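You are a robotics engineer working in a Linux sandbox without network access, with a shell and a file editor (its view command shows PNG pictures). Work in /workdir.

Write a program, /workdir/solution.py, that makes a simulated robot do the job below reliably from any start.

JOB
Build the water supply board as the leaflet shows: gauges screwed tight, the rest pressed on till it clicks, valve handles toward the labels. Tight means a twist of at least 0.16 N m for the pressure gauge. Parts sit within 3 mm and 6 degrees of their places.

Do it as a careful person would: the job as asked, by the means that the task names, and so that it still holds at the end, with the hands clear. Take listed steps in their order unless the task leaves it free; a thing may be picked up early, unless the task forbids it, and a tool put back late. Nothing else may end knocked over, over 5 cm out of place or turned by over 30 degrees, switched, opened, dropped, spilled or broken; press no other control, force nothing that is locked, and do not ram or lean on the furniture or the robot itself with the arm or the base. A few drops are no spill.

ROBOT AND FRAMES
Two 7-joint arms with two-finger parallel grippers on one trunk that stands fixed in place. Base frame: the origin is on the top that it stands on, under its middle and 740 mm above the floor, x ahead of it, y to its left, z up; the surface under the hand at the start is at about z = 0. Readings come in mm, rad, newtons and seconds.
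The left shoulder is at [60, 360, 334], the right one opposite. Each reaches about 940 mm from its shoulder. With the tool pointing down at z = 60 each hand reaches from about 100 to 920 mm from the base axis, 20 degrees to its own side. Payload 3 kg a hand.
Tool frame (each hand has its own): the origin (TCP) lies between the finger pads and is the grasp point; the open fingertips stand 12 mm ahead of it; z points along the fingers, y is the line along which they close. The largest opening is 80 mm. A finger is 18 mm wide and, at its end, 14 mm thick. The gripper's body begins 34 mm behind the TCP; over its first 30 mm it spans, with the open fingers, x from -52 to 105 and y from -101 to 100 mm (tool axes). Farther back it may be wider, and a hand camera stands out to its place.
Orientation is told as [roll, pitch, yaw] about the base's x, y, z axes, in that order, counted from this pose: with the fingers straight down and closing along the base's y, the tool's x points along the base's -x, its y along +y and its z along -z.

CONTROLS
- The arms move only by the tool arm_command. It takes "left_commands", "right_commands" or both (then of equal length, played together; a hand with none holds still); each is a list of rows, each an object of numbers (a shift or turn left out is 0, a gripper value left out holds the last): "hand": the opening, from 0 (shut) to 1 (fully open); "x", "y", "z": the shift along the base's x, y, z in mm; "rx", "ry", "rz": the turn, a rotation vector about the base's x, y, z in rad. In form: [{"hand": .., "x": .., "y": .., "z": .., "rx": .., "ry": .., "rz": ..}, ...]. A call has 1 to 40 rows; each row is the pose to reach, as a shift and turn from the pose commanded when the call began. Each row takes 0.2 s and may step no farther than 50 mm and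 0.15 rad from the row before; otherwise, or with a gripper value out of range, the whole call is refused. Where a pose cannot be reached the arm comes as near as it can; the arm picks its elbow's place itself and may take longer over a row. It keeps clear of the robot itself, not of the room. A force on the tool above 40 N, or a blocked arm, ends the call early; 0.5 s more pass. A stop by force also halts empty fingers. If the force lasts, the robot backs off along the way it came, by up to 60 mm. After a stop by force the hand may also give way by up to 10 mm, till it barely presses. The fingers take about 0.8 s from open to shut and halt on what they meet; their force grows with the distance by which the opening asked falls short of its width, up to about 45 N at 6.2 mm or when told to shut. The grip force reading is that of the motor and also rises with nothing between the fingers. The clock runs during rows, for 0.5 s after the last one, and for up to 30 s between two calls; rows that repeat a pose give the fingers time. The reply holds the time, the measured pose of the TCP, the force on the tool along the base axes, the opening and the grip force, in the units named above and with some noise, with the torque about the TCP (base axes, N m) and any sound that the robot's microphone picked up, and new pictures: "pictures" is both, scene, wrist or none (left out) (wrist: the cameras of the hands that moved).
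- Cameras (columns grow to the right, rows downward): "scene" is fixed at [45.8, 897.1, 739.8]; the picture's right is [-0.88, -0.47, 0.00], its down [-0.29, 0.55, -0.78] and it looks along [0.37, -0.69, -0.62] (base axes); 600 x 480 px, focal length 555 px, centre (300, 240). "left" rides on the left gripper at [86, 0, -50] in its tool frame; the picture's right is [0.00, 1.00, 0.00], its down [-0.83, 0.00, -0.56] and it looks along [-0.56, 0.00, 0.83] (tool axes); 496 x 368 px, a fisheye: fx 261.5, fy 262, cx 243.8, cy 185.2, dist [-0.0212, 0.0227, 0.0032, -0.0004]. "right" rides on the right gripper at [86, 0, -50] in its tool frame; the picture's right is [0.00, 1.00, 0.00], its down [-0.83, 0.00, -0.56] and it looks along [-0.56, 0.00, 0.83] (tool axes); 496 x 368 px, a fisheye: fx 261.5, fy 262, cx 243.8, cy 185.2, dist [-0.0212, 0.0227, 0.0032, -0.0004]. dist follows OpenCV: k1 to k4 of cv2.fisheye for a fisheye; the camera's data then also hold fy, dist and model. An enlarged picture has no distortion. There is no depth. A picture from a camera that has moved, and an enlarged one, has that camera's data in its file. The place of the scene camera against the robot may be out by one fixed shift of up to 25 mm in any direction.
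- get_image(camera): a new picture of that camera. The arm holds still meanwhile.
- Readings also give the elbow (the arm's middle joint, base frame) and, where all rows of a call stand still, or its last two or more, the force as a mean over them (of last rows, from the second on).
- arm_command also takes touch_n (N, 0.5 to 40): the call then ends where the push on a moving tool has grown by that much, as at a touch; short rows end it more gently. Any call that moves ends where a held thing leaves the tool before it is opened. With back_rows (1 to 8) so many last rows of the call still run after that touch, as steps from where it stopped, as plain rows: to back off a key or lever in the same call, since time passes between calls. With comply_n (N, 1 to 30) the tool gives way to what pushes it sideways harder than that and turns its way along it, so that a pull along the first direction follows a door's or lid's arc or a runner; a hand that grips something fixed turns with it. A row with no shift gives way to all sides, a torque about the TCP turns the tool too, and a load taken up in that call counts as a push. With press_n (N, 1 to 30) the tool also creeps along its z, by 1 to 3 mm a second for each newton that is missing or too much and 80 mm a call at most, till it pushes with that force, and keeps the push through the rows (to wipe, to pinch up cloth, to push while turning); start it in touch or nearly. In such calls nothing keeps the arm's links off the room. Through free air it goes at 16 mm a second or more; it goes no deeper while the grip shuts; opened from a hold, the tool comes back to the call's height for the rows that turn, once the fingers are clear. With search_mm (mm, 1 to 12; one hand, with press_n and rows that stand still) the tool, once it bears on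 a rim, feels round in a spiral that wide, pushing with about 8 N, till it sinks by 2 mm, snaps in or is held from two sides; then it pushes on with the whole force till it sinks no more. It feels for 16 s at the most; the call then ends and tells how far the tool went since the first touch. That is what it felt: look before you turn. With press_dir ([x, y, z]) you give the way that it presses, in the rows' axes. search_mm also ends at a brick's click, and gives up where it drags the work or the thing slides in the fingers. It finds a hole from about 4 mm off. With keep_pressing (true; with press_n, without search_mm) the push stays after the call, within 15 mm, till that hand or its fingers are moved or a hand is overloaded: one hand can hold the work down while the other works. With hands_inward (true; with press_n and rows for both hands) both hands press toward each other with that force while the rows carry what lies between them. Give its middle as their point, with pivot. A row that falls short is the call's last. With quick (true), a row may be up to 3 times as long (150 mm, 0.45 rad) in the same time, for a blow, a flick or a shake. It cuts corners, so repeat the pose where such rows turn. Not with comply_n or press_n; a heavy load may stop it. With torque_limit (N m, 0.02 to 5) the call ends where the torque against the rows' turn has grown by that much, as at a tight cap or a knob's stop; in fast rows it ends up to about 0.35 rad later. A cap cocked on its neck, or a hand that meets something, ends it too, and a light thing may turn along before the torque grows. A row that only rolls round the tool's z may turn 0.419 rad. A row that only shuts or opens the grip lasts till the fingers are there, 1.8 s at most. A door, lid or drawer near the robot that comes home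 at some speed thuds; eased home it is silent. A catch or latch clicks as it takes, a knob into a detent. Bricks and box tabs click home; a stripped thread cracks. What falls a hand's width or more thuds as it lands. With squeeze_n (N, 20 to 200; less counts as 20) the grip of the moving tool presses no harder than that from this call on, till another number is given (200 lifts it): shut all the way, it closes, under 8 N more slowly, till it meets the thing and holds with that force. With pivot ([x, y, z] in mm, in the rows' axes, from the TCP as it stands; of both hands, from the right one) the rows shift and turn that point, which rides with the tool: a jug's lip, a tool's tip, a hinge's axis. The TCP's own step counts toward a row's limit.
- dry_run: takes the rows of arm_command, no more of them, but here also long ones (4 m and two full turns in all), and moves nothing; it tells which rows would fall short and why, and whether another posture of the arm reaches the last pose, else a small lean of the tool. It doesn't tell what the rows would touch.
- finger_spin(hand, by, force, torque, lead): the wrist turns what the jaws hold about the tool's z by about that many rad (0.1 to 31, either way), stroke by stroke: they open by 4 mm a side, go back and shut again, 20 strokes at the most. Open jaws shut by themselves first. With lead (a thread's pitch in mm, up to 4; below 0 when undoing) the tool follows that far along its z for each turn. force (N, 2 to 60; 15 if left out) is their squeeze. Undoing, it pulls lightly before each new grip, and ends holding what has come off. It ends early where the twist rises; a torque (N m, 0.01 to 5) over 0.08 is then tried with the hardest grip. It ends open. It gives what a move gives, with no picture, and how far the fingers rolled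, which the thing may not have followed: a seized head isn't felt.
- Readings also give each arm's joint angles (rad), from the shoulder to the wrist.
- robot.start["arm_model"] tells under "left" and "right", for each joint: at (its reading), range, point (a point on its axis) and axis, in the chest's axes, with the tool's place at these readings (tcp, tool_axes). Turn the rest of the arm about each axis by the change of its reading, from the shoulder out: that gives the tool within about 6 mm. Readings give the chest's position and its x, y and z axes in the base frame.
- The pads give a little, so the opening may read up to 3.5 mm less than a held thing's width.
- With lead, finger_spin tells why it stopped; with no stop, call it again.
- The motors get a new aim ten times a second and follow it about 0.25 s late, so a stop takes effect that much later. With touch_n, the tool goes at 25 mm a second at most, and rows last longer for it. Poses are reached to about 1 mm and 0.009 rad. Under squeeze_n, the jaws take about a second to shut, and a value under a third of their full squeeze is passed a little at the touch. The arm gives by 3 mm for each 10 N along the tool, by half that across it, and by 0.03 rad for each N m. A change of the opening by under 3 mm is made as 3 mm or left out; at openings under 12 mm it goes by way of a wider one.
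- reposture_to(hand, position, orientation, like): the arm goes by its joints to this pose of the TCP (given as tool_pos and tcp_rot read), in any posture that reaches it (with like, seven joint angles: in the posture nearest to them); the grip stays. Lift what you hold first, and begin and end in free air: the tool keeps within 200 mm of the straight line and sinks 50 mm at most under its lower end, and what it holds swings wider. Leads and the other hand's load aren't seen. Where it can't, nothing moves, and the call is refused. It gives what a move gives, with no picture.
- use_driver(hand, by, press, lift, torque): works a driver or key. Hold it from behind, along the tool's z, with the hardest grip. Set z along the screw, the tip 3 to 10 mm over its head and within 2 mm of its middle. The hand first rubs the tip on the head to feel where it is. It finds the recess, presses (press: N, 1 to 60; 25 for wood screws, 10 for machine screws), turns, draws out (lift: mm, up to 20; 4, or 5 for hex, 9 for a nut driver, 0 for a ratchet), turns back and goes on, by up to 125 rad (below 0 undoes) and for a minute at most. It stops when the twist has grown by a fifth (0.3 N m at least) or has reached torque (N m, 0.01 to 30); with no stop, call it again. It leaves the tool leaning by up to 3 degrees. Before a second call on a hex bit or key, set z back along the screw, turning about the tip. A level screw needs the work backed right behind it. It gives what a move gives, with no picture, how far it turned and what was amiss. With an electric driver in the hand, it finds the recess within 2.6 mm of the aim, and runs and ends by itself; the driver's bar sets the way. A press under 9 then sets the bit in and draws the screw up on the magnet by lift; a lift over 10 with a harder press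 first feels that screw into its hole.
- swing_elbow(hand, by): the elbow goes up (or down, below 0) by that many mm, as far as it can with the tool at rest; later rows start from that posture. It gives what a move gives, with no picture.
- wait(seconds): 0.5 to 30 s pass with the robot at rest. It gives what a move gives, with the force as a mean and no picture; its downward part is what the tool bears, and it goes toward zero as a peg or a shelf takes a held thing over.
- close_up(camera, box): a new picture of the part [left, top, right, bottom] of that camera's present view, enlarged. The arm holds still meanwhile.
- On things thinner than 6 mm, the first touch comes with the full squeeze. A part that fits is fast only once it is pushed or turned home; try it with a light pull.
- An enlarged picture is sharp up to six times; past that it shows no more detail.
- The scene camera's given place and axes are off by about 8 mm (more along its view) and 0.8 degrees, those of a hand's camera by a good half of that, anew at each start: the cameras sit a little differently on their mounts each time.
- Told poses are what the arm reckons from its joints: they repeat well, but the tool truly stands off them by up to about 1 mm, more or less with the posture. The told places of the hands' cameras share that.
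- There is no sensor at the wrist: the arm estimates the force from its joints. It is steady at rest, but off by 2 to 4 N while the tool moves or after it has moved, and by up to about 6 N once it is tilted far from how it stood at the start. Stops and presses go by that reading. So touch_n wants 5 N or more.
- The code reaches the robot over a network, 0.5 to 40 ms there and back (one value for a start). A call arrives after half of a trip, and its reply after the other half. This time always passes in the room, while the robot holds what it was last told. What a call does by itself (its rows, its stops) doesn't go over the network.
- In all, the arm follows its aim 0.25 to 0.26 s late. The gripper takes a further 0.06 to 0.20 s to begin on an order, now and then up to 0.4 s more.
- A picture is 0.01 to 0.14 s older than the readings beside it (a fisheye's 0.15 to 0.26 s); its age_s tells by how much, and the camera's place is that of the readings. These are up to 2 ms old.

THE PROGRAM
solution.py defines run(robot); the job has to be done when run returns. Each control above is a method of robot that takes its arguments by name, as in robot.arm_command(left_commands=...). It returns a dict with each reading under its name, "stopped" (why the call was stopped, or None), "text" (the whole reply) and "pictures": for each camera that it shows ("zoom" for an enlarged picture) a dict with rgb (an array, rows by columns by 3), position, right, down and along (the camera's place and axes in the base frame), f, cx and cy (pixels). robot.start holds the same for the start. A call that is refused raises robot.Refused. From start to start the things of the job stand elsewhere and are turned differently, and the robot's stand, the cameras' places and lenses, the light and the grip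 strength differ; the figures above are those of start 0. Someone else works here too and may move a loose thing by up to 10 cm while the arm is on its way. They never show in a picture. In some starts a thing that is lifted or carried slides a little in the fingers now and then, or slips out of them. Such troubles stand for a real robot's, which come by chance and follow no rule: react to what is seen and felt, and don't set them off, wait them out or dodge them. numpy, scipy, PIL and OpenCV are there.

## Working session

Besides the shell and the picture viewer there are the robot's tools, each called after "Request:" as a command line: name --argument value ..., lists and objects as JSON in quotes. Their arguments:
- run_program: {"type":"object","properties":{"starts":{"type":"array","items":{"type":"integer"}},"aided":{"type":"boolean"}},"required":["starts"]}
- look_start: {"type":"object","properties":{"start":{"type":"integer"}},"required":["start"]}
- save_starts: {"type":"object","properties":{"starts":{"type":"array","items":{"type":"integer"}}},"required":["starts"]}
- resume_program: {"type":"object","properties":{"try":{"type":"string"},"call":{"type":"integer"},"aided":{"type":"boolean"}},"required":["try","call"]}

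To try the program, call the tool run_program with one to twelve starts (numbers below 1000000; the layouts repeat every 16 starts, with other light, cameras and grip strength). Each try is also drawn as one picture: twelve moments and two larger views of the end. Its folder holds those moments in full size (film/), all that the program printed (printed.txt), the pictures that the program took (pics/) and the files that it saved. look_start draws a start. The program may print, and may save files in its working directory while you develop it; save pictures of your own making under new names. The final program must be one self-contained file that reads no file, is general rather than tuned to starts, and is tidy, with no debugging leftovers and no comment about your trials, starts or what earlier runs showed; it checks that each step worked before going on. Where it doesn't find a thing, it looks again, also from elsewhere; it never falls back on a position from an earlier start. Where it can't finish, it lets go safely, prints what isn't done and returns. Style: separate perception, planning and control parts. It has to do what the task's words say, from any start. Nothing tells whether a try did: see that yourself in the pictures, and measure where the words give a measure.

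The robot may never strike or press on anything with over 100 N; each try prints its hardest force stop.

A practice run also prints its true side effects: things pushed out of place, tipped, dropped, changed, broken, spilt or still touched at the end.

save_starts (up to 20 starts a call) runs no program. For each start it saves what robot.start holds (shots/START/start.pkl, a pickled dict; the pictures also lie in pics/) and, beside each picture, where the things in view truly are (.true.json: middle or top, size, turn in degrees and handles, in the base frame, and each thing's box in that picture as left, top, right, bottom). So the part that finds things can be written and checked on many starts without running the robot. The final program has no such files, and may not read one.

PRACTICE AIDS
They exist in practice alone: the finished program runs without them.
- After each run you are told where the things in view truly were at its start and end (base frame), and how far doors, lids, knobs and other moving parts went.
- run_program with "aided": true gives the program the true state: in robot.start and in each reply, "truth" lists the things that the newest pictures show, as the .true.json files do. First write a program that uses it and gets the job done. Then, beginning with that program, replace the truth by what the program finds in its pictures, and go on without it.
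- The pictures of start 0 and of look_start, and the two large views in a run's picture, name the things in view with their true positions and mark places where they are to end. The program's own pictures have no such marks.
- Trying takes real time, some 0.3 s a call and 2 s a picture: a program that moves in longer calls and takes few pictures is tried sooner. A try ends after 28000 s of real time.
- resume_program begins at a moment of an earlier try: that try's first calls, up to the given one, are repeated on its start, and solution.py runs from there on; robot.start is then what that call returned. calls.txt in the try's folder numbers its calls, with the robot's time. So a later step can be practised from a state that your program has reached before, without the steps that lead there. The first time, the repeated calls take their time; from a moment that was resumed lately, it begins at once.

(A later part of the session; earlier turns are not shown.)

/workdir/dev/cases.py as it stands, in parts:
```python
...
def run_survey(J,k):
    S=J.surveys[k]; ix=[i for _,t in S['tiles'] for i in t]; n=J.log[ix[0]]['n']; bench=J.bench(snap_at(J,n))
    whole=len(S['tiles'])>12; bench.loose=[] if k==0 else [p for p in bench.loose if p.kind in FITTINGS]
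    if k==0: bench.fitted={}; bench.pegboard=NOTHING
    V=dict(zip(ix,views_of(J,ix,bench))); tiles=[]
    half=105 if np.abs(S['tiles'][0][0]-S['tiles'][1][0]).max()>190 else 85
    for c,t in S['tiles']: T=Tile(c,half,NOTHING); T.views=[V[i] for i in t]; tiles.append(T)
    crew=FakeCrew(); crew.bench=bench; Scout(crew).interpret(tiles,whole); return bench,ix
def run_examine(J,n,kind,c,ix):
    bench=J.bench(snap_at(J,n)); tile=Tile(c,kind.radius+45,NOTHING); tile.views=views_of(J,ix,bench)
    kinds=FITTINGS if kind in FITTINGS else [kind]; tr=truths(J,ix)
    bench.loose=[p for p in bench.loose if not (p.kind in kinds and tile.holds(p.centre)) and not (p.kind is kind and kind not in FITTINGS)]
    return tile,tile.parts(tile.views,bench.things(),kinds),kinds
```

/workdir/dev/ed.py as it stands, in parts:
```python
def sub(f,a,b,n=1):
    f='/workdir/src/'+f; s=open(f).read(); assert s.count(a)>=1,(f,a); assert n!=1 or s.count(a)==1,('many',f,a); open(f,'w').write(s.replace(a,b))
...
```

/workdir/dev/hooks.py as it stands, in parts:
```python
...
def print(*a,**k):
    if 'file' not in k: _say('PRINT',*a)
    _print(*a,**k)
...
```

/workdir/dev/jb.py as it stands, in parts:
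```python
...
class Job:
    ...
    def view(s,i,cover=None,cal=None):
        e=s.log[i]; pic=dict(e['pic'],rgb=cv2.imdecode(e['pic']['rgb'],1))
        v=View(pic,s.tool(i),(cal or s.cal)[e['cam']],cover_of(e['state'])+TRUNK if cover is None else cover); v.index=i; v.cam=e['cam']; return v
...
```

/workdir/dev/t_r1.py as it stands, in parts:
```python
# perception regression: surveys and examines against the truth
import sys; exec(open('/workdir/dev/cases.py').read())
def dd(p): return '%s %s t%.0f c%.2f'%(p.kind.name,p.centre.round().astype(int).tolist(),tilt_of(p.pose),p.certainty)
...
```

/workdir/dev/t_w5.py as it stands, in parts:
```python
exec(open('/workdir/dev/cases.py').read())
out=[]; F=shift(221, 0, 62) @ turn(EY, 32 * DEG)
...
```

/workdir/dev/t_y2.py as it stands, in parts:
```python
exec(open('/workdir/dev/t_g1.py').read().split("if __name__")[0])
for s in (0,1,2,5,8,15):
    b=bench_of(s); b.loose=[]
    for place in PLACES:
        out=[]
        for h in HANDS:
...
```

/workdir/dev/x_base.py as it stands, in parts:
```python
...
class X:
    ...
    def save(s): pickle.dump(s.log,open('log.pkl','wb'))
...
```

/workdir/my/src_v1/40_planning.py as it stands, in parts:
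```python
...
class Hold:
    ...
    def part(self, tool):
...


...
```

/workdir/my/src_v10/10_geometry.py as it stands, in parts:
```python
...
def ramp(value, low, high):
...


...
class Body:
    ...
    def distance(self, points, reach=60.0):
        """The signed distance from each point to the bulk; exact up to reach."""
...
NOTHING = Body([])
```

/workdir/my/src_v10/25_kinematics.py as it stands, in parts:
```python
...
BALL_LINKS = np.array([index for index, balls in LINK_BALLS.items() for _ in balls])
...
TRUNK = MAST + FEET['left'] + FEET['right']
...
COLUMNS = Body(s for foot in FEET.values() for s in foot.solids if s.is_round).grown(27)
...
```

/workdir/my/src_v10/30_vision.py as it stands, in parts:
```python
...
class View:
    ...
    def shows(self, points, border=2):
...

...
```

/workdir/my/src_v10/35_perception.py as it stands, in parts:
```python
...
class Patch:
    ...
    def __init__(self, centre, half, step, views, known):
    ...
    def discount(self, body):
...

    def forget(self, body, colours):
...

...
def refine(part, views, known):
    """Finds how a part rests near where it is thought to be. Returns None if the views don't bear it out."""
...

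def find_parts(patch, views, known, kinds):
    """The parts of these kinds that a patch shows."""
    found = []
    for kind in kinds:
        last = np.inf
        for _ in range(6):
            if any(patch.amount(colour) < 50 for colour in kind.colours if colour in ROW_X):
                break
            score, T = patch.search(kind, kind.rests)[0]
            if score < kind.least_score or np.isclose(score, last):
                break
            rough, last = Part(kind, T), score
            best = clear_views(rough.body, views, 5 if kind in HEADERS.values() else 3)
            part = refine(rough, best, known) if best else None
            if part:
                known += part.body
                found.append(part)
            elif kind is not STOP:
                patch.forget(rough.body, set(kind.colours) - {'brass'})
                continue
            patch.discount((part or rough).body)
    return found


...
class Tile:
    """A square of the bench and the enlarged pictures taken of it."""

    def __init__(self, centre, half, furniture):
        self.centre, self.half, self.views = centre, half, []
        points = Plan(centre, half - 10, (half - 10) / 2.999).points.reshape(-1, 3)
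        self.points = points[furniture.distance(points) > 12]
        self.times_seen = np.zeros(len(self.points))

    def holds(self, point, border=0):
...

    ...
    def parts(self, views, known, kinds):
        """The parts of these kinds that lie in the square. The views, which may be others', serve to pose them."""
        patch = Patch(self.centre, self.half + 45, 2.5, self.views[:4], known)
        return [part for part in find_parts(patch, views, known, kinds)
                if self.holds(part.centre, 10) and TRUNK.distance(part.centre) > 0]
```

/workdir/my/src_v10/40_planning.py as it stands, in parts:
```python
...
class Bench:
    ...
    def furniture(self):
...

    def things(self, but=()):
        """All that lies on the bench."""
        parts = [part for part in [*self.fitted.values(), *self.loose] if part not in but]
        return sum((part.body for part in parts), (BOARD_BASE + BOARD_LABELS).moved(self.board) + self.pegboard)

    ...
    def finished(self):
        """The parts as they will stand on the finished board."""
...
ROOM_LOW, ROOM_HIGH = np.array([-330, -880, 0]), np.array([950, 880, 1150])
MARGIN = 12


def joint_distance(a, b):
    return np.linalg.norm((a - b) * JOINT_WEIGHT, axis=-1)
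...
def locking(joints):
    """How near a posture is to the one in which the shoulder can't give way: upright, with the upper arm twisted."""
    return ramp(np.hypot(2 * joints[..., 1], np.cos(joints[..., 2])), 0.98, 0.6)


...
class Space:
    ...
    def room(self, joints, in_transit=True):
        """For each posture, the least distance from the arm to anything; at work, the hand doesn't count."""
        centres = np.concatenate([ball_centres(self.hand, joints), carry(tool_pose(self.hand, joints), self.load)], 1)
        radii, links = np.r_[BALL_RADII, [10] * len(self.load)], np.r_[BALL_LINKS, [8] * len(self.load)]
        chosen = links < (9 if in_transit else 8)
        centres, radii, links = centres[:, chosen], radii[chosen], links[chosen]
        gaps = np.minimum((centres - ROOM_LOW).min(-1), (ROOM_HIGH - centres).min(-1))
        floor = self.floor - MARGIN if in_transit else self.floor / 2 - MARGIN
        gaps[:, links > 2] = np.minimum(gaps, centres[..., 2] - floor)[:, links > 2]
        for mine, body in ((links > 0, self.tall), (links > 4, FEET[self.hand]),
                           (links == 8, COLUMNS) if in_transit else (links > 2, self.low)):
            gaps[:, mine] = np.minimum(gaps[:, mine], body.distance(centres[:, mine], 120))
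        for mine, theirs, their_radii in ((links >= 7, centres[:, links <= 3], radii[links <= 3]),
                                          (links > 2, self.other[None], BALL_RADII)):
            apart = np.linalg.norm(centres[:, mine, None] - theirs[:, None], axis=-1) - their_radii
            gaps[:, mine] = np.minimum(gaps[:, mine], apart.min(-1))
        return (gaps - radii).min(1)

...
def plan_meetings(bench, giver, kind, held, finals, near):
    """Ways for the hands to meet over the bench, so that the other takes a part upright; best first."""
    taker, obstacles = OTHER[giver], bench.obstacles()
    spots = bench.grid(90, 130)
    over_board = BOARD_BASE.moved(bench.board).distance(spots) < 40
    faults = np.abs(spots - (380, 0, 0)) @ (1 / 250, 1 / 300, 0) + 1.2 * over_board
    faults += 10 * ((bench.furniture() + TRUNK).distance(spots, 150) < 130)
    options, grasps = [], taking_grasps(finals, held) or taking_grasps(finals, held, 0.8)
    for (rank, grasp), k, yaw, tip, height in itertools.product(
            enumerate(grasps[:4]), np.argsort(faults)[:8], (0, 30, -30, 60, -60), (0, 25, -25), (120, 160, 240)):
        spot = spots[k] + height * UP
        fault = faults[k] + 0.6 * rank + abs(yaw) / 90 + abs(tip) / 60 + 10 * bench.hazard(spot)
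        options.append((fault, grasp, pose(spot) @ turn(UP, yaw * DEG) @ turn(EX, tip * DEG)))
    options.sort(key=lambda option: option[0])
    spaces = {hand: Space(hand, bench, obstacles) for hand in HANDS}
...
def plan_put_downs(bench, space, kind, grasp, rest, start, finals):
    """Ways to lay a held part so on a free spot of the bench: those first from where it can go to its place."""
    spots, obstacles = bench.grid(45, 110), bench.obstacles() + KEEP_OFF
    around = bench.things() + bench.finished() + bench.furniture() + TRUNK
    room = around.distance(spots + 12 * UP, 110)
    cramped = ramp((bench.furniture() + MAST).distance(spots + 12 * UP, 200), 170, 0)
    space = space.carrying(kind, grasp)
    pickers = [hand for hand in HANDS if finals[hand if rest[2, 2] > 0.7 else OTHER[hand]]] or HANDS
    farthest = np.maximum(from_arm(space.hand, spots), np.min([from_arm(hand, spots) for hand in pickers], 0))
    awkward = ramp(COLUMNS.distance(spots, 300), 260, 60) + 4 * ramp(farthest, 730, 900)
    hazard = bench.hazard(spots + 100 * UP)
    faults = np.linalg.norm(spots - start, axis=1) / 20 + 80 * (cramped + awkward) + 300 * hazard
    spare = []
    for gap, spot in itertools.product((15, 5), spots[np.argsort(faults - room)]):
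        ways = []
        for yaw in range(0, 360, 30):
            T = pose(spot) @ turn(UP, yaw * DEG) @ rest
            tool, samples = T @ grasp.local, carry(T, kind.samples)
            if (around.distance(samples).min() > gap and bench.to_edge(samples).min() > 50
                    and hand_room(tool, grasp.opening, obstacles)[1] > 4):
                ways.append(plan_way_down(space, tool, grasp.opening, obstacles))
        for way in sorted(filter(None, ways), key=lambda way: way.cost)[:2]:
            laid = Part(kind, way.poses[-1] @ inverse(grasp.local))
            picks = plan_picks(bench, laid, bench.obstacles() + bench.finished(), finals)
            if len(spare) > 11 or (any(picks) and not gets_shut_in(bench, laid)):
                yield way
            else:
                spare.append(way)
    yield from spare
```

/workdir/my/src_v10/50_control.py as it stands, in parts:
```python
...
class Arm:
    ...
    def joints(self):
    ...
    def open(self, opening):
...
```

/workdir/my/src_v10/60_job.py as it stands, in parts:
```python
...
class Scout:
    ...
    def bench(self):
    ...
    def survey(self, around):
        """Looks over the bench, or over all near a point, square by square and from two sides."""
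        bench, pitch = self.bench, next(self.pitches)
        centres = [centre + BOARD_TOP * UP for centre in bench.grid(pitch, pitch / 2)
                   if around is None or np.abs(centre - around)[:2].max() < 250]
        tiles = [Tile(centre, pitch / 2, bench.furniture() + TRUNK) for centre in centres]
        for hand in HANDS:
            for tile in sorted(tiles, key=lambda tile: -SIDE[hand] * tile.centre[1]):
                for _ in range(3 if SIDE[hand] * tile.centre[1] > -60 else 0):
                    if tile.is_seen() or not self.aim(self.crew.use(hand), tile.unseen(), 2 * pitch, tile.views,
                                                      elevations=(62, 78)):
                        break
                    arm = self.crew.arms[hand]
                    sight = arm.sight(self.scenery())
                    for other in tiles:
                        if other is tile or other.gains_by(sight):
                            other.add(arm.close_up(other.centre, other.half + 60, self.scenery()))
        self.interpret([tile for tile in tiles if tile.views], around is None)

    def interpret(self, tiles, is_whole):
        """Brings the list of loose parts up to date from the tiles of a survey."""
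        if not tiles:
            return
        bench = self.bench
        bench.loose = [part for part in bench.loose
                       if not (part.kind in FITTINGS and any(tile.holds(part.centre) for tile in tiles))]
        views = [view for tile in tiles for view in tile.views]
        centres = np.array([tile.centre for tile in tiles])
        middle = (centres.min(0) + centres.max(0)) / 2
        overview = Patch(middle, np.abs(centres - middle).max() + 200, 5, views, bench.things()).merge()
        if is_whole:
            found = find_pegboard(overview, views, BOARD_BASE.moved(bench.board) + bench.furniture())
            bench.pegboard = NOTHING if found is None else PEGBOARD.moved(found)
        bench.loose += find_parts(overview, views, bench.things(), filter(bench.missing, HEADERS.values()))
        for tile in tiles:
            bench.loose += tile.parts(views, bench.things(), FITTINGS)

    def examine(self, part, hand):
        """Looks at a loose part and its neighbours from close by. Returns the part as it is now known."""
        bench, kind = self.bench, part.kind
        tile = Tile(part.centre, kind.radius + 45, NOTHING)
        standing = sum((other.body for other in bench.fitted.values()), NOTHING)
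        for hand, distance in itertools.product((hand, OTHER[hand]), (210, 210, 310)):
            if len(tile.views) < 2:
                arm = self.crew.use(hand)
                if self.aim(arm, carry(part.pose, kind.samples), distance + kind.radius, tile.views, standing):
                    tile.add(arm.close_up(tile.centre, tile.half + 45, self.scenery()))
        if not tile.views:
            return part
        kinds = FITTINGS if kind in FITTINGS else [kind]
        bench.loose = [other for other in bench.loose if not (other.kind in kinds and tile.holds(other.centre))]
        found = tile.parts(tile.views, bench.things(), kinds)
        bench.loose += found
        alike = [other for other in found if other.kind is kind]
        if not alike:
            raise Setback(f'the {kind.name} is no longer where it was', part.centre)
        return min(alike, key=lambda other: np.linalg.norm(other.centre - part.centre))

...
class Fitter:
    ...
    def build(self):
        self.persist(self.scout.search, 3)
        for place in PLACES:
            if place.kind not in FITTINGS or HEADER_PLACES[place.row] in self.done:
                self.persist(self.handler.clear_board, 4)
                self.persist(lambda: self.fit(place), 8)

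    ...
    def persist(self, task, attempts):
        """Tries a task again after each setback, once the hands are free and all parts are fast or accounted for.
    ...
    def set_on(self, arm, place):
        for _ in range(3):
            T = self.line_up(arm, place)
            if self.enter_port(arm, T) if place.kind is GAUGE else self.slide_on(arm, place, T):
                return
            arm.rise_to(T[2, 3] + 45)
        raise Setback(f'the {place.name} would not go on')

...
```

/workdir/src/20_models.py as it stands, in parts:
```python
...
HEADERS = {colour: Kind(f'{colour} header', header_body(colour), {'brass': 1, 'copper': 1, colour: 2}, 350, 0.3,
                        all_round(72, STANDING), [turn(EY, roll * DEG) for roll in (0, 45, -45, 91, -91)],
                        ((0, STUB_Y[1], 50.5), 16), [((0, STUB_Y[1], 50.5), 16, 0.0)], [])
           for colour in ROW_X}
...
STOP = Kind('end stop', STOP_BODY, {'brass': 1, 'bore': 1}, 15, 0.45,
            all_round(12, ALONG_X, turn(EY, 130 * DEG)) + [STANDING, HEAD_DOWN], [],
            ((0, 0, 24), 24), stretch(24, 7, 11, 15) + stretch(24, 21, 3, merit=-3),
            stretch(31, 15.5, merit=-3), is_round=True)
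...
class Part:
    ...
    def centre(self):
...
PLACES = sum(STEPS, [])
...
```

```bash
cd /workdir; export OMP_NUM_THREADS=1 OPENBLAS_NUM_THREADS=1; python - <<'E'
exec(open('/workdir/dev/ed.py').read())
# 1: load against the own forearm
sub('40_planning.py',"""np.r_[BALL_LINKS, [8] * len(self.load)]
        chosen = links < (9 if in_transit else 8)""","""np.r_[BALL_LINKS, [LOAD] * len(self.load)]
        chosen = links <= (LOAD if in_transit else 7)""")
sub('40_planning.py',"(links == 8, COLUMNS) if in_transit","(links > 7, COLUMNS) if in_transit")
sub('40_planning.py',"""        for mine, theirs, their_radii in ((links >= 7, centres[:, links <= 3], radii[links <= 3]),
""","""        for mine, theirs, their_radii in ((links > 6, centres[:, links <= 3], radii[links <= 3]),
                                          (links == LOAD, centres[:, links <= 6], radii[links <= 6]),
""")
sub('40_planning.py',"MARGIN = 12\n","MARGIN = 12\n# What an arm carries counts as one more of its links.\nLOAD = BALL_LINKS.max() + 1\n")
# 2
sub('40_planning.py',"""    return ramp(np.hypot(2 * joints[..., 1], np.cos(joints[..., 2])), 0.98, 0.6)""",
"""    lean = np.maximum(2 * joints[..., 1], -joints[..., 1])
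    return ramp(np.hypot(lean, np.cos(joints[..., 2])), 0.98, 0.6)""")
# 3
sub('60_job.py',"""        self.persist(self.scout.search, 3)
        for place in PLACES:""","""        for _ in range(3):
            self.persist(self.scout.search, 2)
        for place in PLACES:""")
# 4
sub('35_perception.py','''def find_parts(patch, views, known, kinds):
    """The parts of these kinds that a patch shows."""''','''def find_parts(patch, views, known, fixtures, kinds):
    """The parts of these kinds that a patch shows. What seems to lie inside the fixtures is no part."""''')
sub('35_perception.py',"""            part = refine(rough, best, known) if best else None
            if part:
                known += part.body
                found.append(part)
            elif kind is not STOP:
                patch.forget(rough.body, set(kind.colours) - {'brass'})
                continue
            patch.discount((part or rough).body)
""","""            part = refine(rough, best, known) if best else None
            if part and fixtures.distance(part.centre) > 0:
                known += part.body
                found.append(part)
                patch.discount(part.body)
            elif kind is STOP:
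                patch.discount(rough.body)
            else:
                patch.forget(rough.body, set(kind.colours) - {'brass'})
""")
sub('35_perception.py',"""    def __init__(self, centre, half, furniture):
        self.centre, self.half, self.views = centre, half, []""","""    def __init__(self, centre, half, fixtures):
        self.centre, self.half, self.fixtures, self.views = centre, half, fixtures, []""")
sub('35_perception.py',"points[furniture.distance(points) > 12]","points[fixtures.distance(points) > 12]")
sub('35_perception.py',"""        return [part for part in find_parts(patch, views, known, kinds)
                if self.holds(part.centre, 10) and TRUNK.distance(part.centre) > 0]""",
"""        return [part for part in find_parts(patch, views, known, self.fixtures, kinds) if self.holds(part.centre, 10)]""")
sub('40_planning.py','''    def things(self, but=()):''','''    def fixtures(self):
        return self.furniture() + TRUNK

    def things(self, but=()):''')
sub('40_planning.py',"((bench.furniture() + TRUNK).distance(spots, 150) < 130)","(bench.fixtures().distance(spots, 150) < 130)")
sub('40_planning.py',"bench.finished() + bench.furniture() + TRUNK\n","bench.finished() + bench.fixtures()\n")
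sub('60_job.py',"Tile(centre, pitch / 2, bench.furniture() + TRUNK)","Tile(centre, pitch / 2, bench.fixtures())")
sub('60_job.py',"Tile(part.centre, kind.radius + 45, NOTHING)","Tile(part.centre, kind.radius + 45, bench.fixtures())")
sub('60_job.py',"""        bench.loose += find_parts(overview, views, bench.things(), filter(bench.missing, HEADERS.values()))
""","""        headers = filter(bench.missing, HEADERS.values())
        bench.loose += find_parts(overview, views, bench.things(), bench.fixtures(), headers)
""")
s=open('dev/cases.py').read().replace("Tile(c,half,NOTHING)","Tile(c,half,bench.fixtures())").replace("Tile(c,kind.radius+45,NOTHING)","Tile(c,kind.radius+45,bench.fixtures())"); open('dev/cases.py','w').write(s)
E
awk 'length>120' src/*.py; grep -n "find_parts\|Tile(" dev/hooks.py dev/jb.py; (timeout 560 python dev/t_r1.py 037_start59 037_start62 > my/r1a.txt 2>&1 & timeout 560 python dev/t_y2.py > my/y2.txt 2>&1; wait); cut -c1-330 my/r1a.txt; cut -c1-200 my/y2.txt
```

```text
037_start59 survey 167s MISSED [('blue header', [395.0, -411.0, 32.0], 0), ('blue valve', [379.0, 240.0, 21.0], 94)] FALSE []
   examine 564 gauge [458. 161.  22.] MISSED [('end stop', [523.0, 201.0, 12.0], 90)] FALSE []
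037_start62 survey 90s MISSED [] FALSE []
0 | [274. 113.] | gauge | l  7.4 lock 1.0 [-0.3 -0.3  1.4  2.9] | r  2.5 lock 0.0 [0.7 0.4 0.5 2.3]
0 | [386. 113.] | gauge | l  2.4 lock 0.0 [0.3 0.1 0.3 2.7] | r  2.4 lock 0.0 [0.6 0.5 0.3 2.1]
1 | [274.  14.] | gauge | l  2.8 lock 0.0 [0.7 0.1 0.3 2.7] | r  2.7 lock 0.0 [0.9 0.1 0.2 2.6]
1 | [386.  14.] | gauge | l  2.3 lock 0.0 [0.3 0.3 0.5 2.5] | r  2.3 lock 0.0 [0.5 0.3 0.4 2.4]
2 | [224. -37.] | gauge | l  4.4 lock 0.0 [-0.2  0.5  1.2  2.6] | r  3.4 lock 0.1 [ 0.8 -0.   0.3  2.8]
2 | [ 336. -167.] | end stop | l  2.5 lock 0.0 [0.8 0.5 0.3 2. ] | r  6.8 lock 1.0 [-0.6 -0.1  1.4  2.9]
2 | [336. -37.] | gauge | l  2.4 lock 0.0 [0.3 0.3 0.6 2.4] | r  2.4 lock 0.0 [0.6 0.1 0.3 2.6]
5 | [274. 213.] | gauge | l -                  | r  2.7 lock 0.0 [0.9 0.5 0.3 2. ]
5 | [386. 213.] | gauge | l  2.9 lock 0.0 [ 0.2 -0.   0.2  2.9] | r  2.7 lock 0.0 [0.7 0.7 0.4 1.8]
8 | [274. 163.] | gauge | l -                  | r  2.5 lock 0.0 [0.8 0.4 0.4 2.2]
8 | [386. 163.] | gauge | l  2.6 lock 0.0 [ 0.7  0.  -0.1  2.8] | r  2.5 lock 0.0 [0.7 0.6 0.4 2. ]
15 | [275.  63.] | gauge | l  5.9 lock 0.0 [-0.8  0.9  1.5  2.7] | r  2.5 lock 0.0 [0.5 0.3 0.5 2.5]
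15 | [387.  63.] | gauge | l  4.3 lock 0.0 [ 1.2  0.2 -0.4  2.6] | r  2.3 lock 0.0 [0.5 0.4 0.4 2.3]
```

```bash
cd /workdir; cat dev/jb.py; sed -n 1,259p src/30_vision.py
```

```text
exec(open('/workdir/dev/lib.py').read())
class Job:
    def __init__(s,run):
        s.dir=sorted(glob.glob(f'/workdir/runs/{run}*'))[-1]; D=pickle.load(open(s.dir+'/job.pkl','rb')); s.log,s.fits,s.surveys,s.calls=D['log'],D['fits'],D['surveys'],D.get('calls')
        s.snaps=pickle.load(open(s.dir+'/snaps.pkl','rb')); s.cal={h:Calibration(*map(np.copy,s.snaps[0]['cal'][h])) for h in HANDS}; s.board=s.snaps[0]['board']
    def view(s,i,cover=None,cal=None):
        e=s.log[i]; pic=dict(e['pic'],rgb=cv2.imdecode(e['pic']['rgb'],1))
        v=View(pic,s.tool(i),(cal or s.cal)[e['cam']],cover_of(e['state'])+TRUNK if cover is None else cover); v.index=i; v.cam=e['cam']; return v
    def tool(s,i,h=None):
        e=s.log[i]; st=e['state']; h=h or e['cam']
        return pose(st[h+'_tool_pos'],Rotation.from_euler('xyz',st[h+'_tcp_rot']).as_matrix())@FINGERS_DOWN
    def fit(s,k):
        f=s.fits[k]; return dict(f,body=unplain(f['body']),others=unplain(f['others']),views=[s.view(v[0],unplain(v[3])) for v in f['views']])
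    def show(s,k,size=400,T=None,half=None):
        f=s.fit(k); b=f['body'].moved(f['T1'] if T is None else T); c=b.corners(); 
        return [overlay(v,[b],((c.min(0)+c.max(0))/2,half or 0.75*np.ptp(c,axis=0).max()),size,f['others']) for v in f['views']]
    def bench(s,k):
        n=s.snaps[k]; b=Bench(n['board']); b.pegboard=unplain(n['peg']); by={x.name:x for x in KINDS_OF_PART}
        b.loose=[Part(by[a],T) for a,T in n['loose']]; b.fitted={PLACES[i]:Part(PLACES[i].kind,T) for i,T in n['fitted'].items()}; return b
def unplain(l): return Body(Solid(*a) for a in l)
def recal(J):
    for c in J.cal.values(): c.offset=np.zeros(6)
    n=[i for i,e in enumerate(J.log) if e['tag']=='close_up'][:16]
    J.board,sc=calibrate(J.board,[J.view(i) for i in n]); return J.board
def kind_of(f):
    return next(k for k in KINDS_OF_PART if len(k.body.solids)==len(f['body'].solids) and all(a.colour==b.colour for a,b in zip(k.body.solids,f['body'].solids)))
def truth_for(J,i,p):
    ts=[t for t in J.log[i]['truth'] or [] if KINDS.get(t['name']) is p.kind]
    return min(ts,key=lambda t:np.linalg.norm(p.centre-t['centre'])) if ts else None


# ======================================================================================================
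# Perception: pictures, colours and the fitting of models
# ======================================================================================================

@dataclass
class Calibration:
    """What is learnt about a camera: how it sits off its mount, and its colour cast."""
    offset: np.ndarray = field(default_factory=lambda: np.zeros(6))
    cast: np.ndarray = field(default_factory=lambda: np.zeros(3))


class View:
    """A hand camera's picture, with the tool's pose at the time, and the robot as it then stood in the way."""

    def __init__(self, picture, tool, calibration, cover=NOTHING):
        self.rgb = np.ascontiguousarray(picture['rgb'])
        self.tool, self.calibration, self.cover = tool, calibration, cover
        self.focal = np.array([picture['f'], picture.get('fy', picture['f'])], float)
        self.middle = np.array([picture['cx'], picture['cy']], float) - 0.5
        self.lens = picture.get('dist') if picture.get('model') == 'fisheye' else None
        self.size = np.array(self.rgb.shape[1::-1])
        self.level = np.log(np.median(self.rgb[::4, ::4, 1]) + 6.0)
        self.update()

    def update(self):
        self.frame = self.tool @ CAMERA_MOUNT @ nudge(self.calibration.offset)
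        self.eye = self.frame[:3, 3]

    def uncovered(self):
        view = copy.copy(self)
        view.cover = NOTHING
        return view

    def project(self, points):
        q = (points - self.eye) @ self.frame[:3, :3]
        if self.lens is None:
            return q[..., :2] / np.maximum(q[..., 2:], 1e-3) * self.focal + self.middle
        angle = np.minimum(np.arctan2(np.linalg.norm(q[..., :2], axis=-1), q[..., 2]), 1.6)
        radius = angle * np.polyval([*self.lens[::-1], 1], angle ** 2)
        return unit(q[..., :2]) * radius[..., None] * self.focal + self.middle

    def shows(self, points, border=2):
        uv = self.project(points)
        return ((uv >= border) & (uv <= self.size - 1 - border)).all(-1)

    def hides(self, points):
        return self.cover.blocks(self.eye, points)

    def grain(self, point):
        """The size of a pixel at that point."""
        return np.linalg.norm(point - self.eye) / self.focal[0]

    def sample(self, points, blur=0.0):
        """The colours at a two-dimensional array of points, blurred by so many pixels."""
        uv = self.project(points).astype(np.float32)
        rgb = cv2.GaussianBlur(self.rgb, (0, 0), blur) if blur > 0.5 else self.rgb
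        return cv2.remap(rgb, uv[..., 0], uv[..., 1], cv2.INTER_LINEAR, borderMode=cv2.BORDER_REPLICATE)

    def colours(self, points, blur=0.0):
        return classify(self.sample(points, blur), self.calibration.cast, self.level)


def classify(rgb, cast, level):
    """How much each pixel looks like each material, from 0 to 1."""
    logs = np.log(rgb + np.float32(6)) - cast.astype(np.float32)
    red, yellow = logs[..., 0] - logs[..., 1], logs[..., 1] - logs[..., 2]
    light = logs[..., 1] - np.float32(level)
    glare = ramp(rgb[..., 0].astype(np.float32), 235, 252)
    plain = ramp(np.hypot(red, yellow), 0.45, 0.2)
    brass = ramp(yellow - red + 0.15 * glare, 0.18, 0.42) * ramp(yellow + 0.3 * glare, 0.3, 0.5)
    return {'brass': brass,
            'bore': np.maximum(brass, ramp(light, -0.4, -1.0)),
            'copper': ramp(red, 0.3, 0.45) * ramp(yellow, 0.12, 0.3) * ramp(yellow - red, 0.35, 0.15),
            'red': ramp(red - 0.8 * yellow, 0.2, 0.5),
            'blue': ramp(-red - yellow, 0.25, 0.55),
            'wood': ramp(red + yellow, 0.15, 0.35) * ramp(red + yellow, 0.95, 0.7),
            'black': ramp(light, 0.0, -0.9) * plain,
            'white': ramp(light, -0.1, 0.5) * plain,
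            'paper': ramp(red + yellow, 0.42, 0.12)}


def outlines(body, eye, project):
    """The solids from far to near, boards first, each with the corners on its outline and their projections."""
    found = []
    depth = np.linalg.norm(body.centres - eye, axis=1) + [1e4 * (s.colour == 'wood') for s in body.solids]
    for k in np.argsort(-depth):
        solid = body.solids[k]
        flat = project(solid.corners)
        hull = cv2.convexHull(flat.astype(np.float32), returnPoints=False)[:, 0]
        found.append((solid, solid.corners[hull], flat[hull]))
    return found


def outline_points(body, others, view, spacing):
    """Points on the visible colour edges of a body: place, outward direction, colours inside and outside."""
    middle = body.centres.mean(0)
    ahead, size = middle - view.eye, np.linalg.norm(body.corners() - middle, axis=1).max()
    axes = axes_from(ahead, view.frame[:3, 0])

    def project(points):
        q = (points - view.eye) @ axes
        return q[:, :2] / np.maximum(q[:, 2:], 1.0) * np.linalg.norm(ahead)

    drawn = outlines(body + others.in_line(view.eye, middle, 1.5 * size), view.eye, project)
    own = {id(solid) for solid in body.solids}
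    points, outward, owner = [], [], []
    for k, (solid, corners, flat) in enumerate(drawn):
        if id(solid) in own and solid.colour != 'grey':
            run = np.cumsum(np.linalg.norm(np.roll(flat, -1, 0) - flat, axis=1))
            marks = np.arange(spacing / 2, run[-1], spacing)
            side = np.searchsorted(run, marks)
            part = (run[side] - marks) / np.diff(run, prepend=0)[side]
            start, end = corners[side], corners[(side + 1) % len(corners)]
            points.append(end + (start - end) * part[:, None])
            outward.append(unit(np.cross(end - start, points[-1] - view.eye)))
            owner += [k] * len(marks)
    points, outward, owner = np.concatenate(points), np.concatenate(outward), np.array(owner)
    probes = project(np.concatenate([points - 0.2 * outward, points + 0.7 * outward]))
    front = np.full(len(probes), -1)
    for k, (_, _, flat) in enumerate(drawn):
        sides = np.roll(flat, -1, 0) - flat
        normals = np.stack([sides[:, 1], -sides[:, 0]], 1)
        front[(probes @ normals.T <= (normals * flat).sum(1)).all(1)] = k
    inner, outer = front.reshape(2, -1)
    names = np.array([solid.colour for solid, _, _ in drawn] + [''])
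    keep = (inner <= owner) & (outer < owner) & (names[outer] != names[owner]) & view.shows(points, 4)
    keep &= ~view.hides(points)
    return points[keep], outward[keep], names[owner[keep]], names[outer[keep]]


@dataclass
class Edges:
    """Outline points of a model, and where a picture shows the matching edges."""
    view: View
    points: np.ndarray
    pixels: np.ndarray
    normals: np.ndarray
    strength: np.ndarray
    noise: float

    def misfit(self, motion):
        """How far each point lies from its edge once the model has made this motion."""
        return ((self.view.project(carry(motion, self.points)) - self.pixels) * self.normals).sum(1)


DARK_RIM = 0.35  # Brass darkens toward its outline, and so looks this much smaller than it is.


def find_edges(body, others, view, span, spacing):
    """Looks for the edge of each outline point within span of it."""
    grain = view.grain(body.centres.mean(0))
    points, outward, inside, outside = outline_points(body, others, view, max(spacing, 1.5 * grain))
    if len(points) < 6:
        return None
    step, width = max(0.5 * grain, span / 12), 4
    count = int(np.ceil(span / step)) + 1
    offsets = np.arange(0.5 - count - width, count + width) * step
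    seen = view.colours(points[:, None] + outward[:, None] * offsets[:, None], max(0.6, 0.6 * step / grain))
    profile = np.zeros((len(points), len(offsets)), np.float32)
    for colour, likeness in seen.items():
        profile[inside == colour] += likeness[inside == colour]
        profile[outside == colour] -= likeness[outside == colour]
    profile[np.isin(outside, list(seen))] /= 2
    kernel = np.array([[0.15, 0.25, 0.3, 0.3, -0.3, -0.3, -0.25, -0.15]], np.float32)
    drop = cv2.filter2D(profile, -1, kernel)[:, width:width + 2 * count + 1]
    places = np.arange(-count, count + 1) * step
    best = np.argmax((drop * (1 - 0.3 * (places / places[-1]) ** 2))[:, 1:-1], 1) + 1
    before, peak, after = (drop[np.arange(len(best)), best + k] for k in (-1, 0, 1))
    between = np.clip(0.5 * (after - before) / np.maximum(2 * peak - before - after, 1e-3), -1, 1)
    edge = points + outward * (places[best] + between * step + DARK_RIM * (inside == 'brass'))[:, None]
    along = np.cross(outward, unit(points - view.eye))
    pixels = view.project(edge)
    tangent, across = view.project(edge + along) - pixels, view.project(edge + outward) - pixels
    normals = np.stack([tangent[:, 1], -tangent[:, 0]], 1)
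    normals /= (normals * across).sum(1, keepdims=True)
    return Edges(view, points, pixels, normals, np.clip(peak, 0, 1), np.hypot(0.3, 0.5 * grain))


def solve(misfit, weights, scale, start, spread, rounds=3):
    """Robust Gauss-Newton steps from start; spread says how far each unknown is expected from zero."""
    x, deltas = start.copy(), np.diag(np.minimum(spread, 1.0) * 1e-3)
    slope = np.stack([(misfit(x + d) - misfit(x)) / d.sum() for d in deltas], 1)
    for _ in range(rounds):
        residual = misfit(x)
        w = weights / (1 + (residual / scale) ** 2)
        x -= np.linalg.solve(slope.T * w @ slope + np.diag(spread ** -2.0),
                             slope.T @ (w * residual) + x / spread ** 2)
    return x


def edge_weights(edges, span):
    """The weight of each edge, and the misfit at which it counts half."""
    weights = np.concatenate([ramp(e.strength, 0.1, 0.6) / e.noise ** 2 / 6 for e in edges])
    scale = np.concatenate([np.full(len(e.points), max(e.noise, span / 4)) for e in edges])
    return weights, scale


def agreement(edges, motion):
    """The share of the outline that the picture confirms."""
    close = ramp(np.abs(edges.misfit(motion)), 3 * edges.noise + 0.3, edges.noise + 0.3)
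    return float(np.mean(close * ramp(edges.strength, 0.1, 0.4)))


def fit_pose(body, T, views, others, spread, spans=(6, 4, 2.5, 1.5), axes=None):
    """Fits a body to the edges in the views, starting at pose T.

    spread is the leeway along and about the given axes (else the base's), about the body's middle.
    Several views may each be a little off, as the arms are. Returns the pose and how well the views agree.
    """
    pivot = pose(carry(T, body.centres.mean(0)), axes)
    local = inverse(pivot) @ T
    spacing = max(1.5, np.ptp(body.corners(), axis=0).max() / 60)
    spread = np.r_[spread, np.full(2 * len(views), 0.3 if len(views) > 1 else 0.001)]

    def placed(x, k):
        return pose(views[k].frame[:3, :2] @ x[6 + 2 * k:8 + 2 * k]) @ pivot @ nudge(x) @ local

    x, score = np.zeros(len(spread)), 0.0
    for span in spans:
        found = {k: find_edges(body.moved(placed(x, k)), others, view, span, spacing) for k, view in enumerate(views)}
        edges = {k: e for k, e in found.items() if e}
        if not edges:
            break
        back = {k: inverse(placed(x, k)) for k in edges}
        x = solve(lambda y: np.concatenate([e.misfit(placed(y, k) @ back[k]) for k, e in edges.items()]),
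                  *edge_weights(edges.values(), span), x, spread)
        score = np.average([agreement(e, placed(x, k) @ back[k]) for k, e in edges.items()],
                           weights=[len(e.points) for e in edges.values()])
    return pivot @ nudge(x) @ local, score


class Plan:
    """A square of a level plane, as a grid on which pictures and models are compared."""

    def __init__(self, centre, half, step):
        self.centre, self.step, self.count = np.asarray(centre, float), step, int(np.ceil(half / step))
        ticks = np.arange(-self.count, self.count + 1) * step
        self.points = self.centre + np.stack([*np.meshgrid(ticks, ticks), np.zeros((len(ticks),) * 2)], -1)

    def cell(self, points, eye):
        """Where the rays from the eye through the points meet the grid, in cells from its middle."""
        rays = points - eye
        hits = eye[:2] + rays[..., :2] * (self.centre[2] - eye[2]) / np.minimum(rays[..., 2:], -1.0)
        return (hits - self.centre[:2]) / self.step

    def draw(self, body, eye, palette, count=None):
        """A picture of a body on the grid, with a channel for each colour of the palette."""
        count = self.count if count is None else count
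        canvas = np.zeros((2 * count + 1, 2 * count + 1, len(palette)), np.uint8)
        for solid, _, flat in outlines(body, eye, lambda points: self.cell(points, eye)):
            paint = [1 if solid.colour == colour or colour == 'any' else 0 for colour in palette]
            cv2.fillConvexPoly(canvas, np.round(np.clip(flat + count, -2000, 2000) * 16).astype(np.int32),
                               paint, shift=4)
        return canvas

    def colours(self, view):
        return view.colours(self.points, 0.4 * self.step / view.grain(self.centre))
```

```bash
cd /workdir; export OMP_NUM_THREADS=1 OPENBLAS_NUM_THREADS=1; cat > dev/t_z1.py <<'E'
import sys; exec(open('/workdir/dev/cases.py').read())
J=Job('037_start59'); print({h:c.cast.round(2) for h,c in J.cal.items()})
_r=refine
def refine(part,views,known):
    t=time.time(); out=_r(part,views,known)
    print('refine',part.kind.name,part.centre.round(),'views',[v.index for v in views],'->',out and (out.centre.round(),round(out.certainty,2)),round(time.time()-t),flush=True); return out
S=J.surveys[0]; ims=[]
for c,t in S['tiles']:
    if np.abs(c[:2]-(395,-411)).max()<130 or np.abs(c[:2]-(379,240)).max()<105:
        print(c,t); ims+=[cv2.putText(cv2.resize(J.view(i).rgb,(330,330)),str(i),(5,20),0,0.7,(255,255,0),2) for i in t[:4]]
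while len(ims)%4: ims.append(0*ims[0])
from PIL import Image
Image.fromarray(np.vstack([np.hstack(ims[i:i+4]) for i in range(0,len(ims),4)])).save('/workdir/my/z1.png')
run_survey(J,0)
E
timeout 500 python dev/t_z1.py
```

```text
{'left': array([-0.04,  0.  ,  0.07]), 'right': array([-0.08,  0.  ,  0.08])}
[ 470.37 -520.52   18.1 ] [48, 51]
[ 470.76 -314.52   18.1 ] [57, 59, 64]
[471.96 303.48  18.1 ] [24, 38]
refine red header [ 370. -275.   32.] views [66, 57, 59, 64, 71] -> (array([ 369., -277.,   32.]), np.float64(0.71)) 1
refine gauge [ 181. -445.   22.] views [55, 54, 63] -> None 1
refine gauge [ 154. -375.   20.] views [54, 53, 66] -> None 0
refine gauge [ 397. -390.   40.] views [64, 53, 57] -> None 1
refine end stop [ 325. -415.   32.] views [53, 64, 66] -> None 1
refine end stop [ 265. -418.   32.] views [53, 63, 54] -> None 1
refine end stop [ 382. -413.   32.] views [53, 64, 66] -> None 1
refine end stop [ 235. -418.   12.] views [53, 63, 54] -> None 1
refine end stop [ 400. -410.   28.] views [53, 64, 57] -> None 1
refine blue valve [ 538. -408.   40.] views [60, 64, 48] -> None 1
refine blue valve [ 490. -406.   18.] views [64, 51, 57] -> None 1
refine red valve [ 490. -406.   18.] views [64, 51, 57] -> None 1
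refine gauge [ 505. -388.   29.] views [59, 64, 50] -> None 1
refine gauge [ 333. -421.   34.] views [53, 64, 66] -> None 1
refine gauge [ 618. -376.   32.] views [52, 58, 49] -> None 1
refine gauge [ 333. -428.   34.] views [53, 63, 54] -> None 1
refine gauge [ 333. -428.   34.] views [53, 63, 54] -> None 1
refine end stop [ 508. -406.   17.] views [59, 64, 48] -> None 1
refine end stop [ 445. -408.   16.] views [64, 51, 57] -> None 1
refine end stop [ 383. -413.   16.] views [53, 64, 66] -> None 1
refine end stop [ 325. -418.   17.] views [53, 64, 66] -> None 1
refine end stop [ 523. -406.   21.] views [60, 64, 48] -> None 1
refine end stop [ 408. -416.   16.] views [53, 64, 51] -> None 1
refine blue valve [ 539. -393.   16.] views [60, 64, 58] -> None 1
refine end stop [ 831. -376.   16.] views [60, 50, 58] -> None 0
refine end stop [ 831. -396.   16.] views [60, 49, 58] -> None 0
refine end stop [ 541. -393.   32.] views [52, 58, 50] -> None 1
refine end stop [ 831. -416.   16.] views [60, 49, 58] -> None 0
refine end stop [ 829. -428.   16.] views [52, 49, 58] -> None 0
refine gauge [   7. -271.   22.] views [72, 68, 65] -> None 1
refine gauge [ 139. -416.   20.] views [55, 63, 53] -> None 1
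refine gauge [ -43. -266.   32.] views [68, 72, 69] -> None 1
refine blue valve [ 262. -409.   16.] views [53, 63, 54] -> None 0
refine gauge [ 405. -397.   24.] views [53, 64, 57] -> None 1
refine gauge [ 320. -252.   22.] views [66, 71, 57] -> None 1
refine gauge [ 385. -267.   22.] views [66, 57, 64] -> None 1
refine gauge [ 257. -244.   22.] views [66, 71, 63] -> None 1
refine gauge [ 405. -397.   24.] views [53, 64, 57] -> None 1
refine end stop [ 240. -422.   12.] views [53, 63, 54] -> None 1
refine end stop [ 322. -414.   12.] views [53, 64, 66] -> None 1
refine end stop [ 272. -417.   12.] views [53, 63, 54] -> None 1
refine end stop [ 377. -409.   16.] views [53, 64, 66] -> None 1
refine end stop [ 352. -412.   12.] views [53, 64, 66] -> None 1
refine end stop [ 407. -399.   12.] views [64, 53, 57] -> None 1
refine blue valve [ 536. -397.   40.] views [60, 50, 64] -> None 1
refine blue valve [ 508. -402.   23.] views [51, 64, 57] -> None 1
refine blue valve [ 511. -402.   23.] views [51, 64, 57] -> None 1
refine gauge [ 501. -395.   24.] views [59, 64, 50] -> None 1
refine gauge [ 326. -405.   24.] views [53, 64, 66] -> None 1
refine end stop [ 513. -402.   28.] views [59, 64, 57] -> None 1
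refine end stop [ 383. -412.   12.] views [53, 64, 66] -> None 1
refine end stop [ 323. -417.   12.] views [53, 64, 66] -> None 1
refine end stop [ 448. -405.   21.] views [64, 51, 57] -> None 1
refine end stop [ 526. -395.   21.] views [60, 50, 64] -> None 1
refine end stop [ 363. -417.   16.] views [53, 64, 66] -> None 1
refine blue valve [ 534. -410.   16.] views [60, 64, 48] -> None 1
refine end stop [ 534. -400.   16.] views [52, 58, 50] -> None 1
refine end stop [ 827. -165.   16.] views [62, 46, 50] -> None 0
refine end stop [ 827. -182.   16.] views [62, 46, 50] -> None 0
refine end stop [ 827. -200.   16.] views [62, 46, 50] -> None 0
refine end stop [ 827. -217.   16.] views [62, 46, 50] -> None 0
refine end stop [ 542. -392.   16.] views [52, 58, 50] -> (array([ 527., -404.,   19.]), np.float64(0.49)) 0
refine gauge [  12. -255.   24.] views [72, 68, 65] -> None 1
refine gauge [184. -23.  22.] views [69, 72, 31] -> None 0
refine gauge [ 355. -253.   24.] views [66, 71, 57] -> None 1
refine gauge [ 295. -241.   24.] views [66, 71, 57] -> None 1
refine gauge [ 243. -228.   34.] views [66, 71, 63] -> None 0
refine end stop [ 358. -258.   16.] views [66, 71, 57] -> None 0
refine end stop [ 308. -251.   16.] views [66, 71, 57] -> None 0
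refine end stop [ 243. -238.   16.] views [66, 71, 63] -> None 0
refine end stop [ 280. -246.   16.] views [66, 71, 57] -> None 0
refine end stop [ 333. -256.   16.] views [66, 71, 57] -> None 0
refine end stop [ 225. -236.   16.] views [66, 71, 63] -> None 0
refine gauge [479.  -4.  27.] views [70, 44, 37] -> (array([480.,  -9.,  22.]), np.float64(0.56)) 0
refine gauge [ 339. -246.   40.] views [66, 71, 57] -> None 1
refine gauge [501. -24.  24.] views [70, 44, 37] -> None 1
refine end stop [494. -16.  12.] views [70, 44, 37] -> None 0
refine end stop [ 539. -184.   16.] views [57, 70, 64] -> None 0
refine end stop [ 321. -251.   32.] views [66, 71, 57] -> None 0
refine end stop [ 541. -159.   16.] views [57, 70, 64] -> None 0
refine end stop [ 546. -199.   12.] views [58, 70, 64] -> None 0
refine end stop [ 331. -251.   32.] views [66, 71, 57] -> None 0
refine end stop [ 817. -259.   26.] views [62, 58, 46] -> None 0
refine end stop [ 814. -246.   32.] views [62, 58, 46] -> None 0
refine gauge [165. -27.  22.] views [40, 72, 31] -> None 1
refine gauge [-0. 43. 27.] views [42, 31, 43] -> None 1
refine gauge [120. -27.  22.] views [40, 72, 42] -> None 0
refine end stop [-5. 41. 16.] views [42, 31, 43] -> None 0
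refine blue valve [381. 240.  16.] views [38, 23, 35] -> (array([379., 239.,  22.]), np.float64(0.73)) 1
refine blue valve [547. 192.  24.] views [44, 38, 41] -> None 1
refine blue valve [547. 182.  21.] views [44, 38, 41] -> None 1
refine blue valve [549. 197.  24.] views [44, 38, 41] -> (array([544., 199.,  23.]), np.float64(0.4)) 1
refine gauge [457. 165.  27.] views [38, 44, 32] -> (array([458., 161.,  22.]), np.float64(0.51)) 1
refine gauge [534. 205.  24.] views [44, 38, 41] -> None 1
refine gauge [514. 190.  24.] views [44, 38, 41] -> None 1
refine gauge [592. 237.  25.] views [39, 45, 29] -> None 1
refine gauge [409. 230.  29.] views [38, 23, 35] -> None 1
refine gauge [482.   5.  22.] views [70, 44, 37] -> None 1
refine end stop [524. 205.  17.] views [39, 38, 29] -> (array([524., 200.,  12.]), np.float64(0.89)) 1
refine end stop [567. 215.  16.] views [39, 45, 38] -> None 0
refine end stop [597. 217.  16.] views [39, 45, 29] -> None 0
refine end stop [399. 242.  28.] views [38, 23, 35] -> None 1
refine end stop [482.  -0.  12.] views [70, 44, 37] -> None 0
refine end stop [554. 210.  12.] views [39, 38, 29] -> None 0
refine gauge [-87. 269.  32.] views [33, 40, 34] -> None 1
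refine blue valve [381. 239.  26.] views [38, 23, 35] -> (array([379., 239.,  22.]), np.float64(0.73)) 1
refine red valve [236. 284.  21.] views [35, 36, 23] -> (array([237., 284.,  22.]), np.float64(0.77)) 1
refine end stop [379. 449.  32.] views [25, 20, 27] -> (array([368., 457.,  16.]), np.float64(0.82)) 1
refine blue valve [464. 303.  26.] views [38, 24, 36] -> (array([465., 302.,  24.]), np.float64(0.68)) 1
refine blue valve [557. 343.  16.] views [39, 38, 29] -> (array([556., 345.,  15.]), np.float64(0.76)) 1
refine blue valve [384. 243.  18.] views [38, 23, 35] -> None 1
refine blue valve [384. 243.  18.] views [38, 23, 35] -> None 1
refine gauge [452. 446.  24.] views [26, 27, 38] -> None 1
refine gauge [467. 446.  24.] views [26, 27, 38] -> None 1
refine gauge [459. 448.  24.] views [26, 27, 38] -> None 1
refine end stop [389. 243.  22.] views [38, 23, 35] -> None 1
refine end stop [454. 433.  22.] views [26, 38, 27] -> (array([455., 433.,  21.]), np.float64(0.81)) 1
refine end stop [367. 251.  26.] views [38, 23, 35] -> None 1
refine end stop [399. 238.  22.] views [38, 23, 35] -> None 1
refine end stop [614. 218.  32.] views [39, 45, 29] -> None 0
refine end stop [608. 213.  26.] views [39, 45, 29] -> None 0
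refine end stop [633. 213.  26.] views [39, 45, 29] -> None 0
refine end stop [658. 213.  26.] views [45, 39, 29] -> None 0
refine end stop [583. 211.  16.] views [39, 29, 44] -> None 1
refine end stop [683. 213.  26.] views [45, 39, 29] -> None 0
refine end stop [700. 211.  16.] views [39, 29] -> None 0
refine gauge [-27. 518.  22.] views [21, 19, 25] -> None 1
refine gauge [-14. 450.  22.] views [19, 21] -> None 1
refine gauge [193. 448.  38.] views [19, 36, 21] -> None 1
refine gauge [196. 498.  38.] views [19, 21, 25] -> None 1
refine gauge [153. 385.  36.] views [36, 33, 21] -> None 1
refine red valve [254. 497.  16.] views [20, 25, 22] -> (array([255., 496.,  15.]), np.float64(0.8)) 1
refine end stop [367. 455.  16.] views [25, 20, 27] -> (array([368., 457.,  16.]), np.float64(0.81)) 1
refine end stop [312. 660.  26.] views [22, 20, 25] -> None 0
refine gauge [445. 434.  24.] views [26, 38, 27] -> None 1
refine end stop [452. 429.  17.] views [26, 38, 27] -> (array([455., 433.,  21.]), np.float64(0.81)) 1
refine end stop [537. 659.  21.] views [27, 26, 30] -> None 0
refine gauge [773. 649.  34.] views [30, 28] -> None 1
refine gauge [713. 657.  34.] views [28, 30] -> None 1
refine gauge [643. 657.  34.] views [28, 30] -> None 1
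refine gauge [571. 644.  40.] views [27, 28, 26] -> None 1
refine end stop [833. 417.  32.] views [29, 39, 28] -> None 0
refine end stop [828. 429.  32.] views [30, 39, 28] -> None 0
refine end stop [833. 424.  12.] views [29, 39, 28] -> None 0
```

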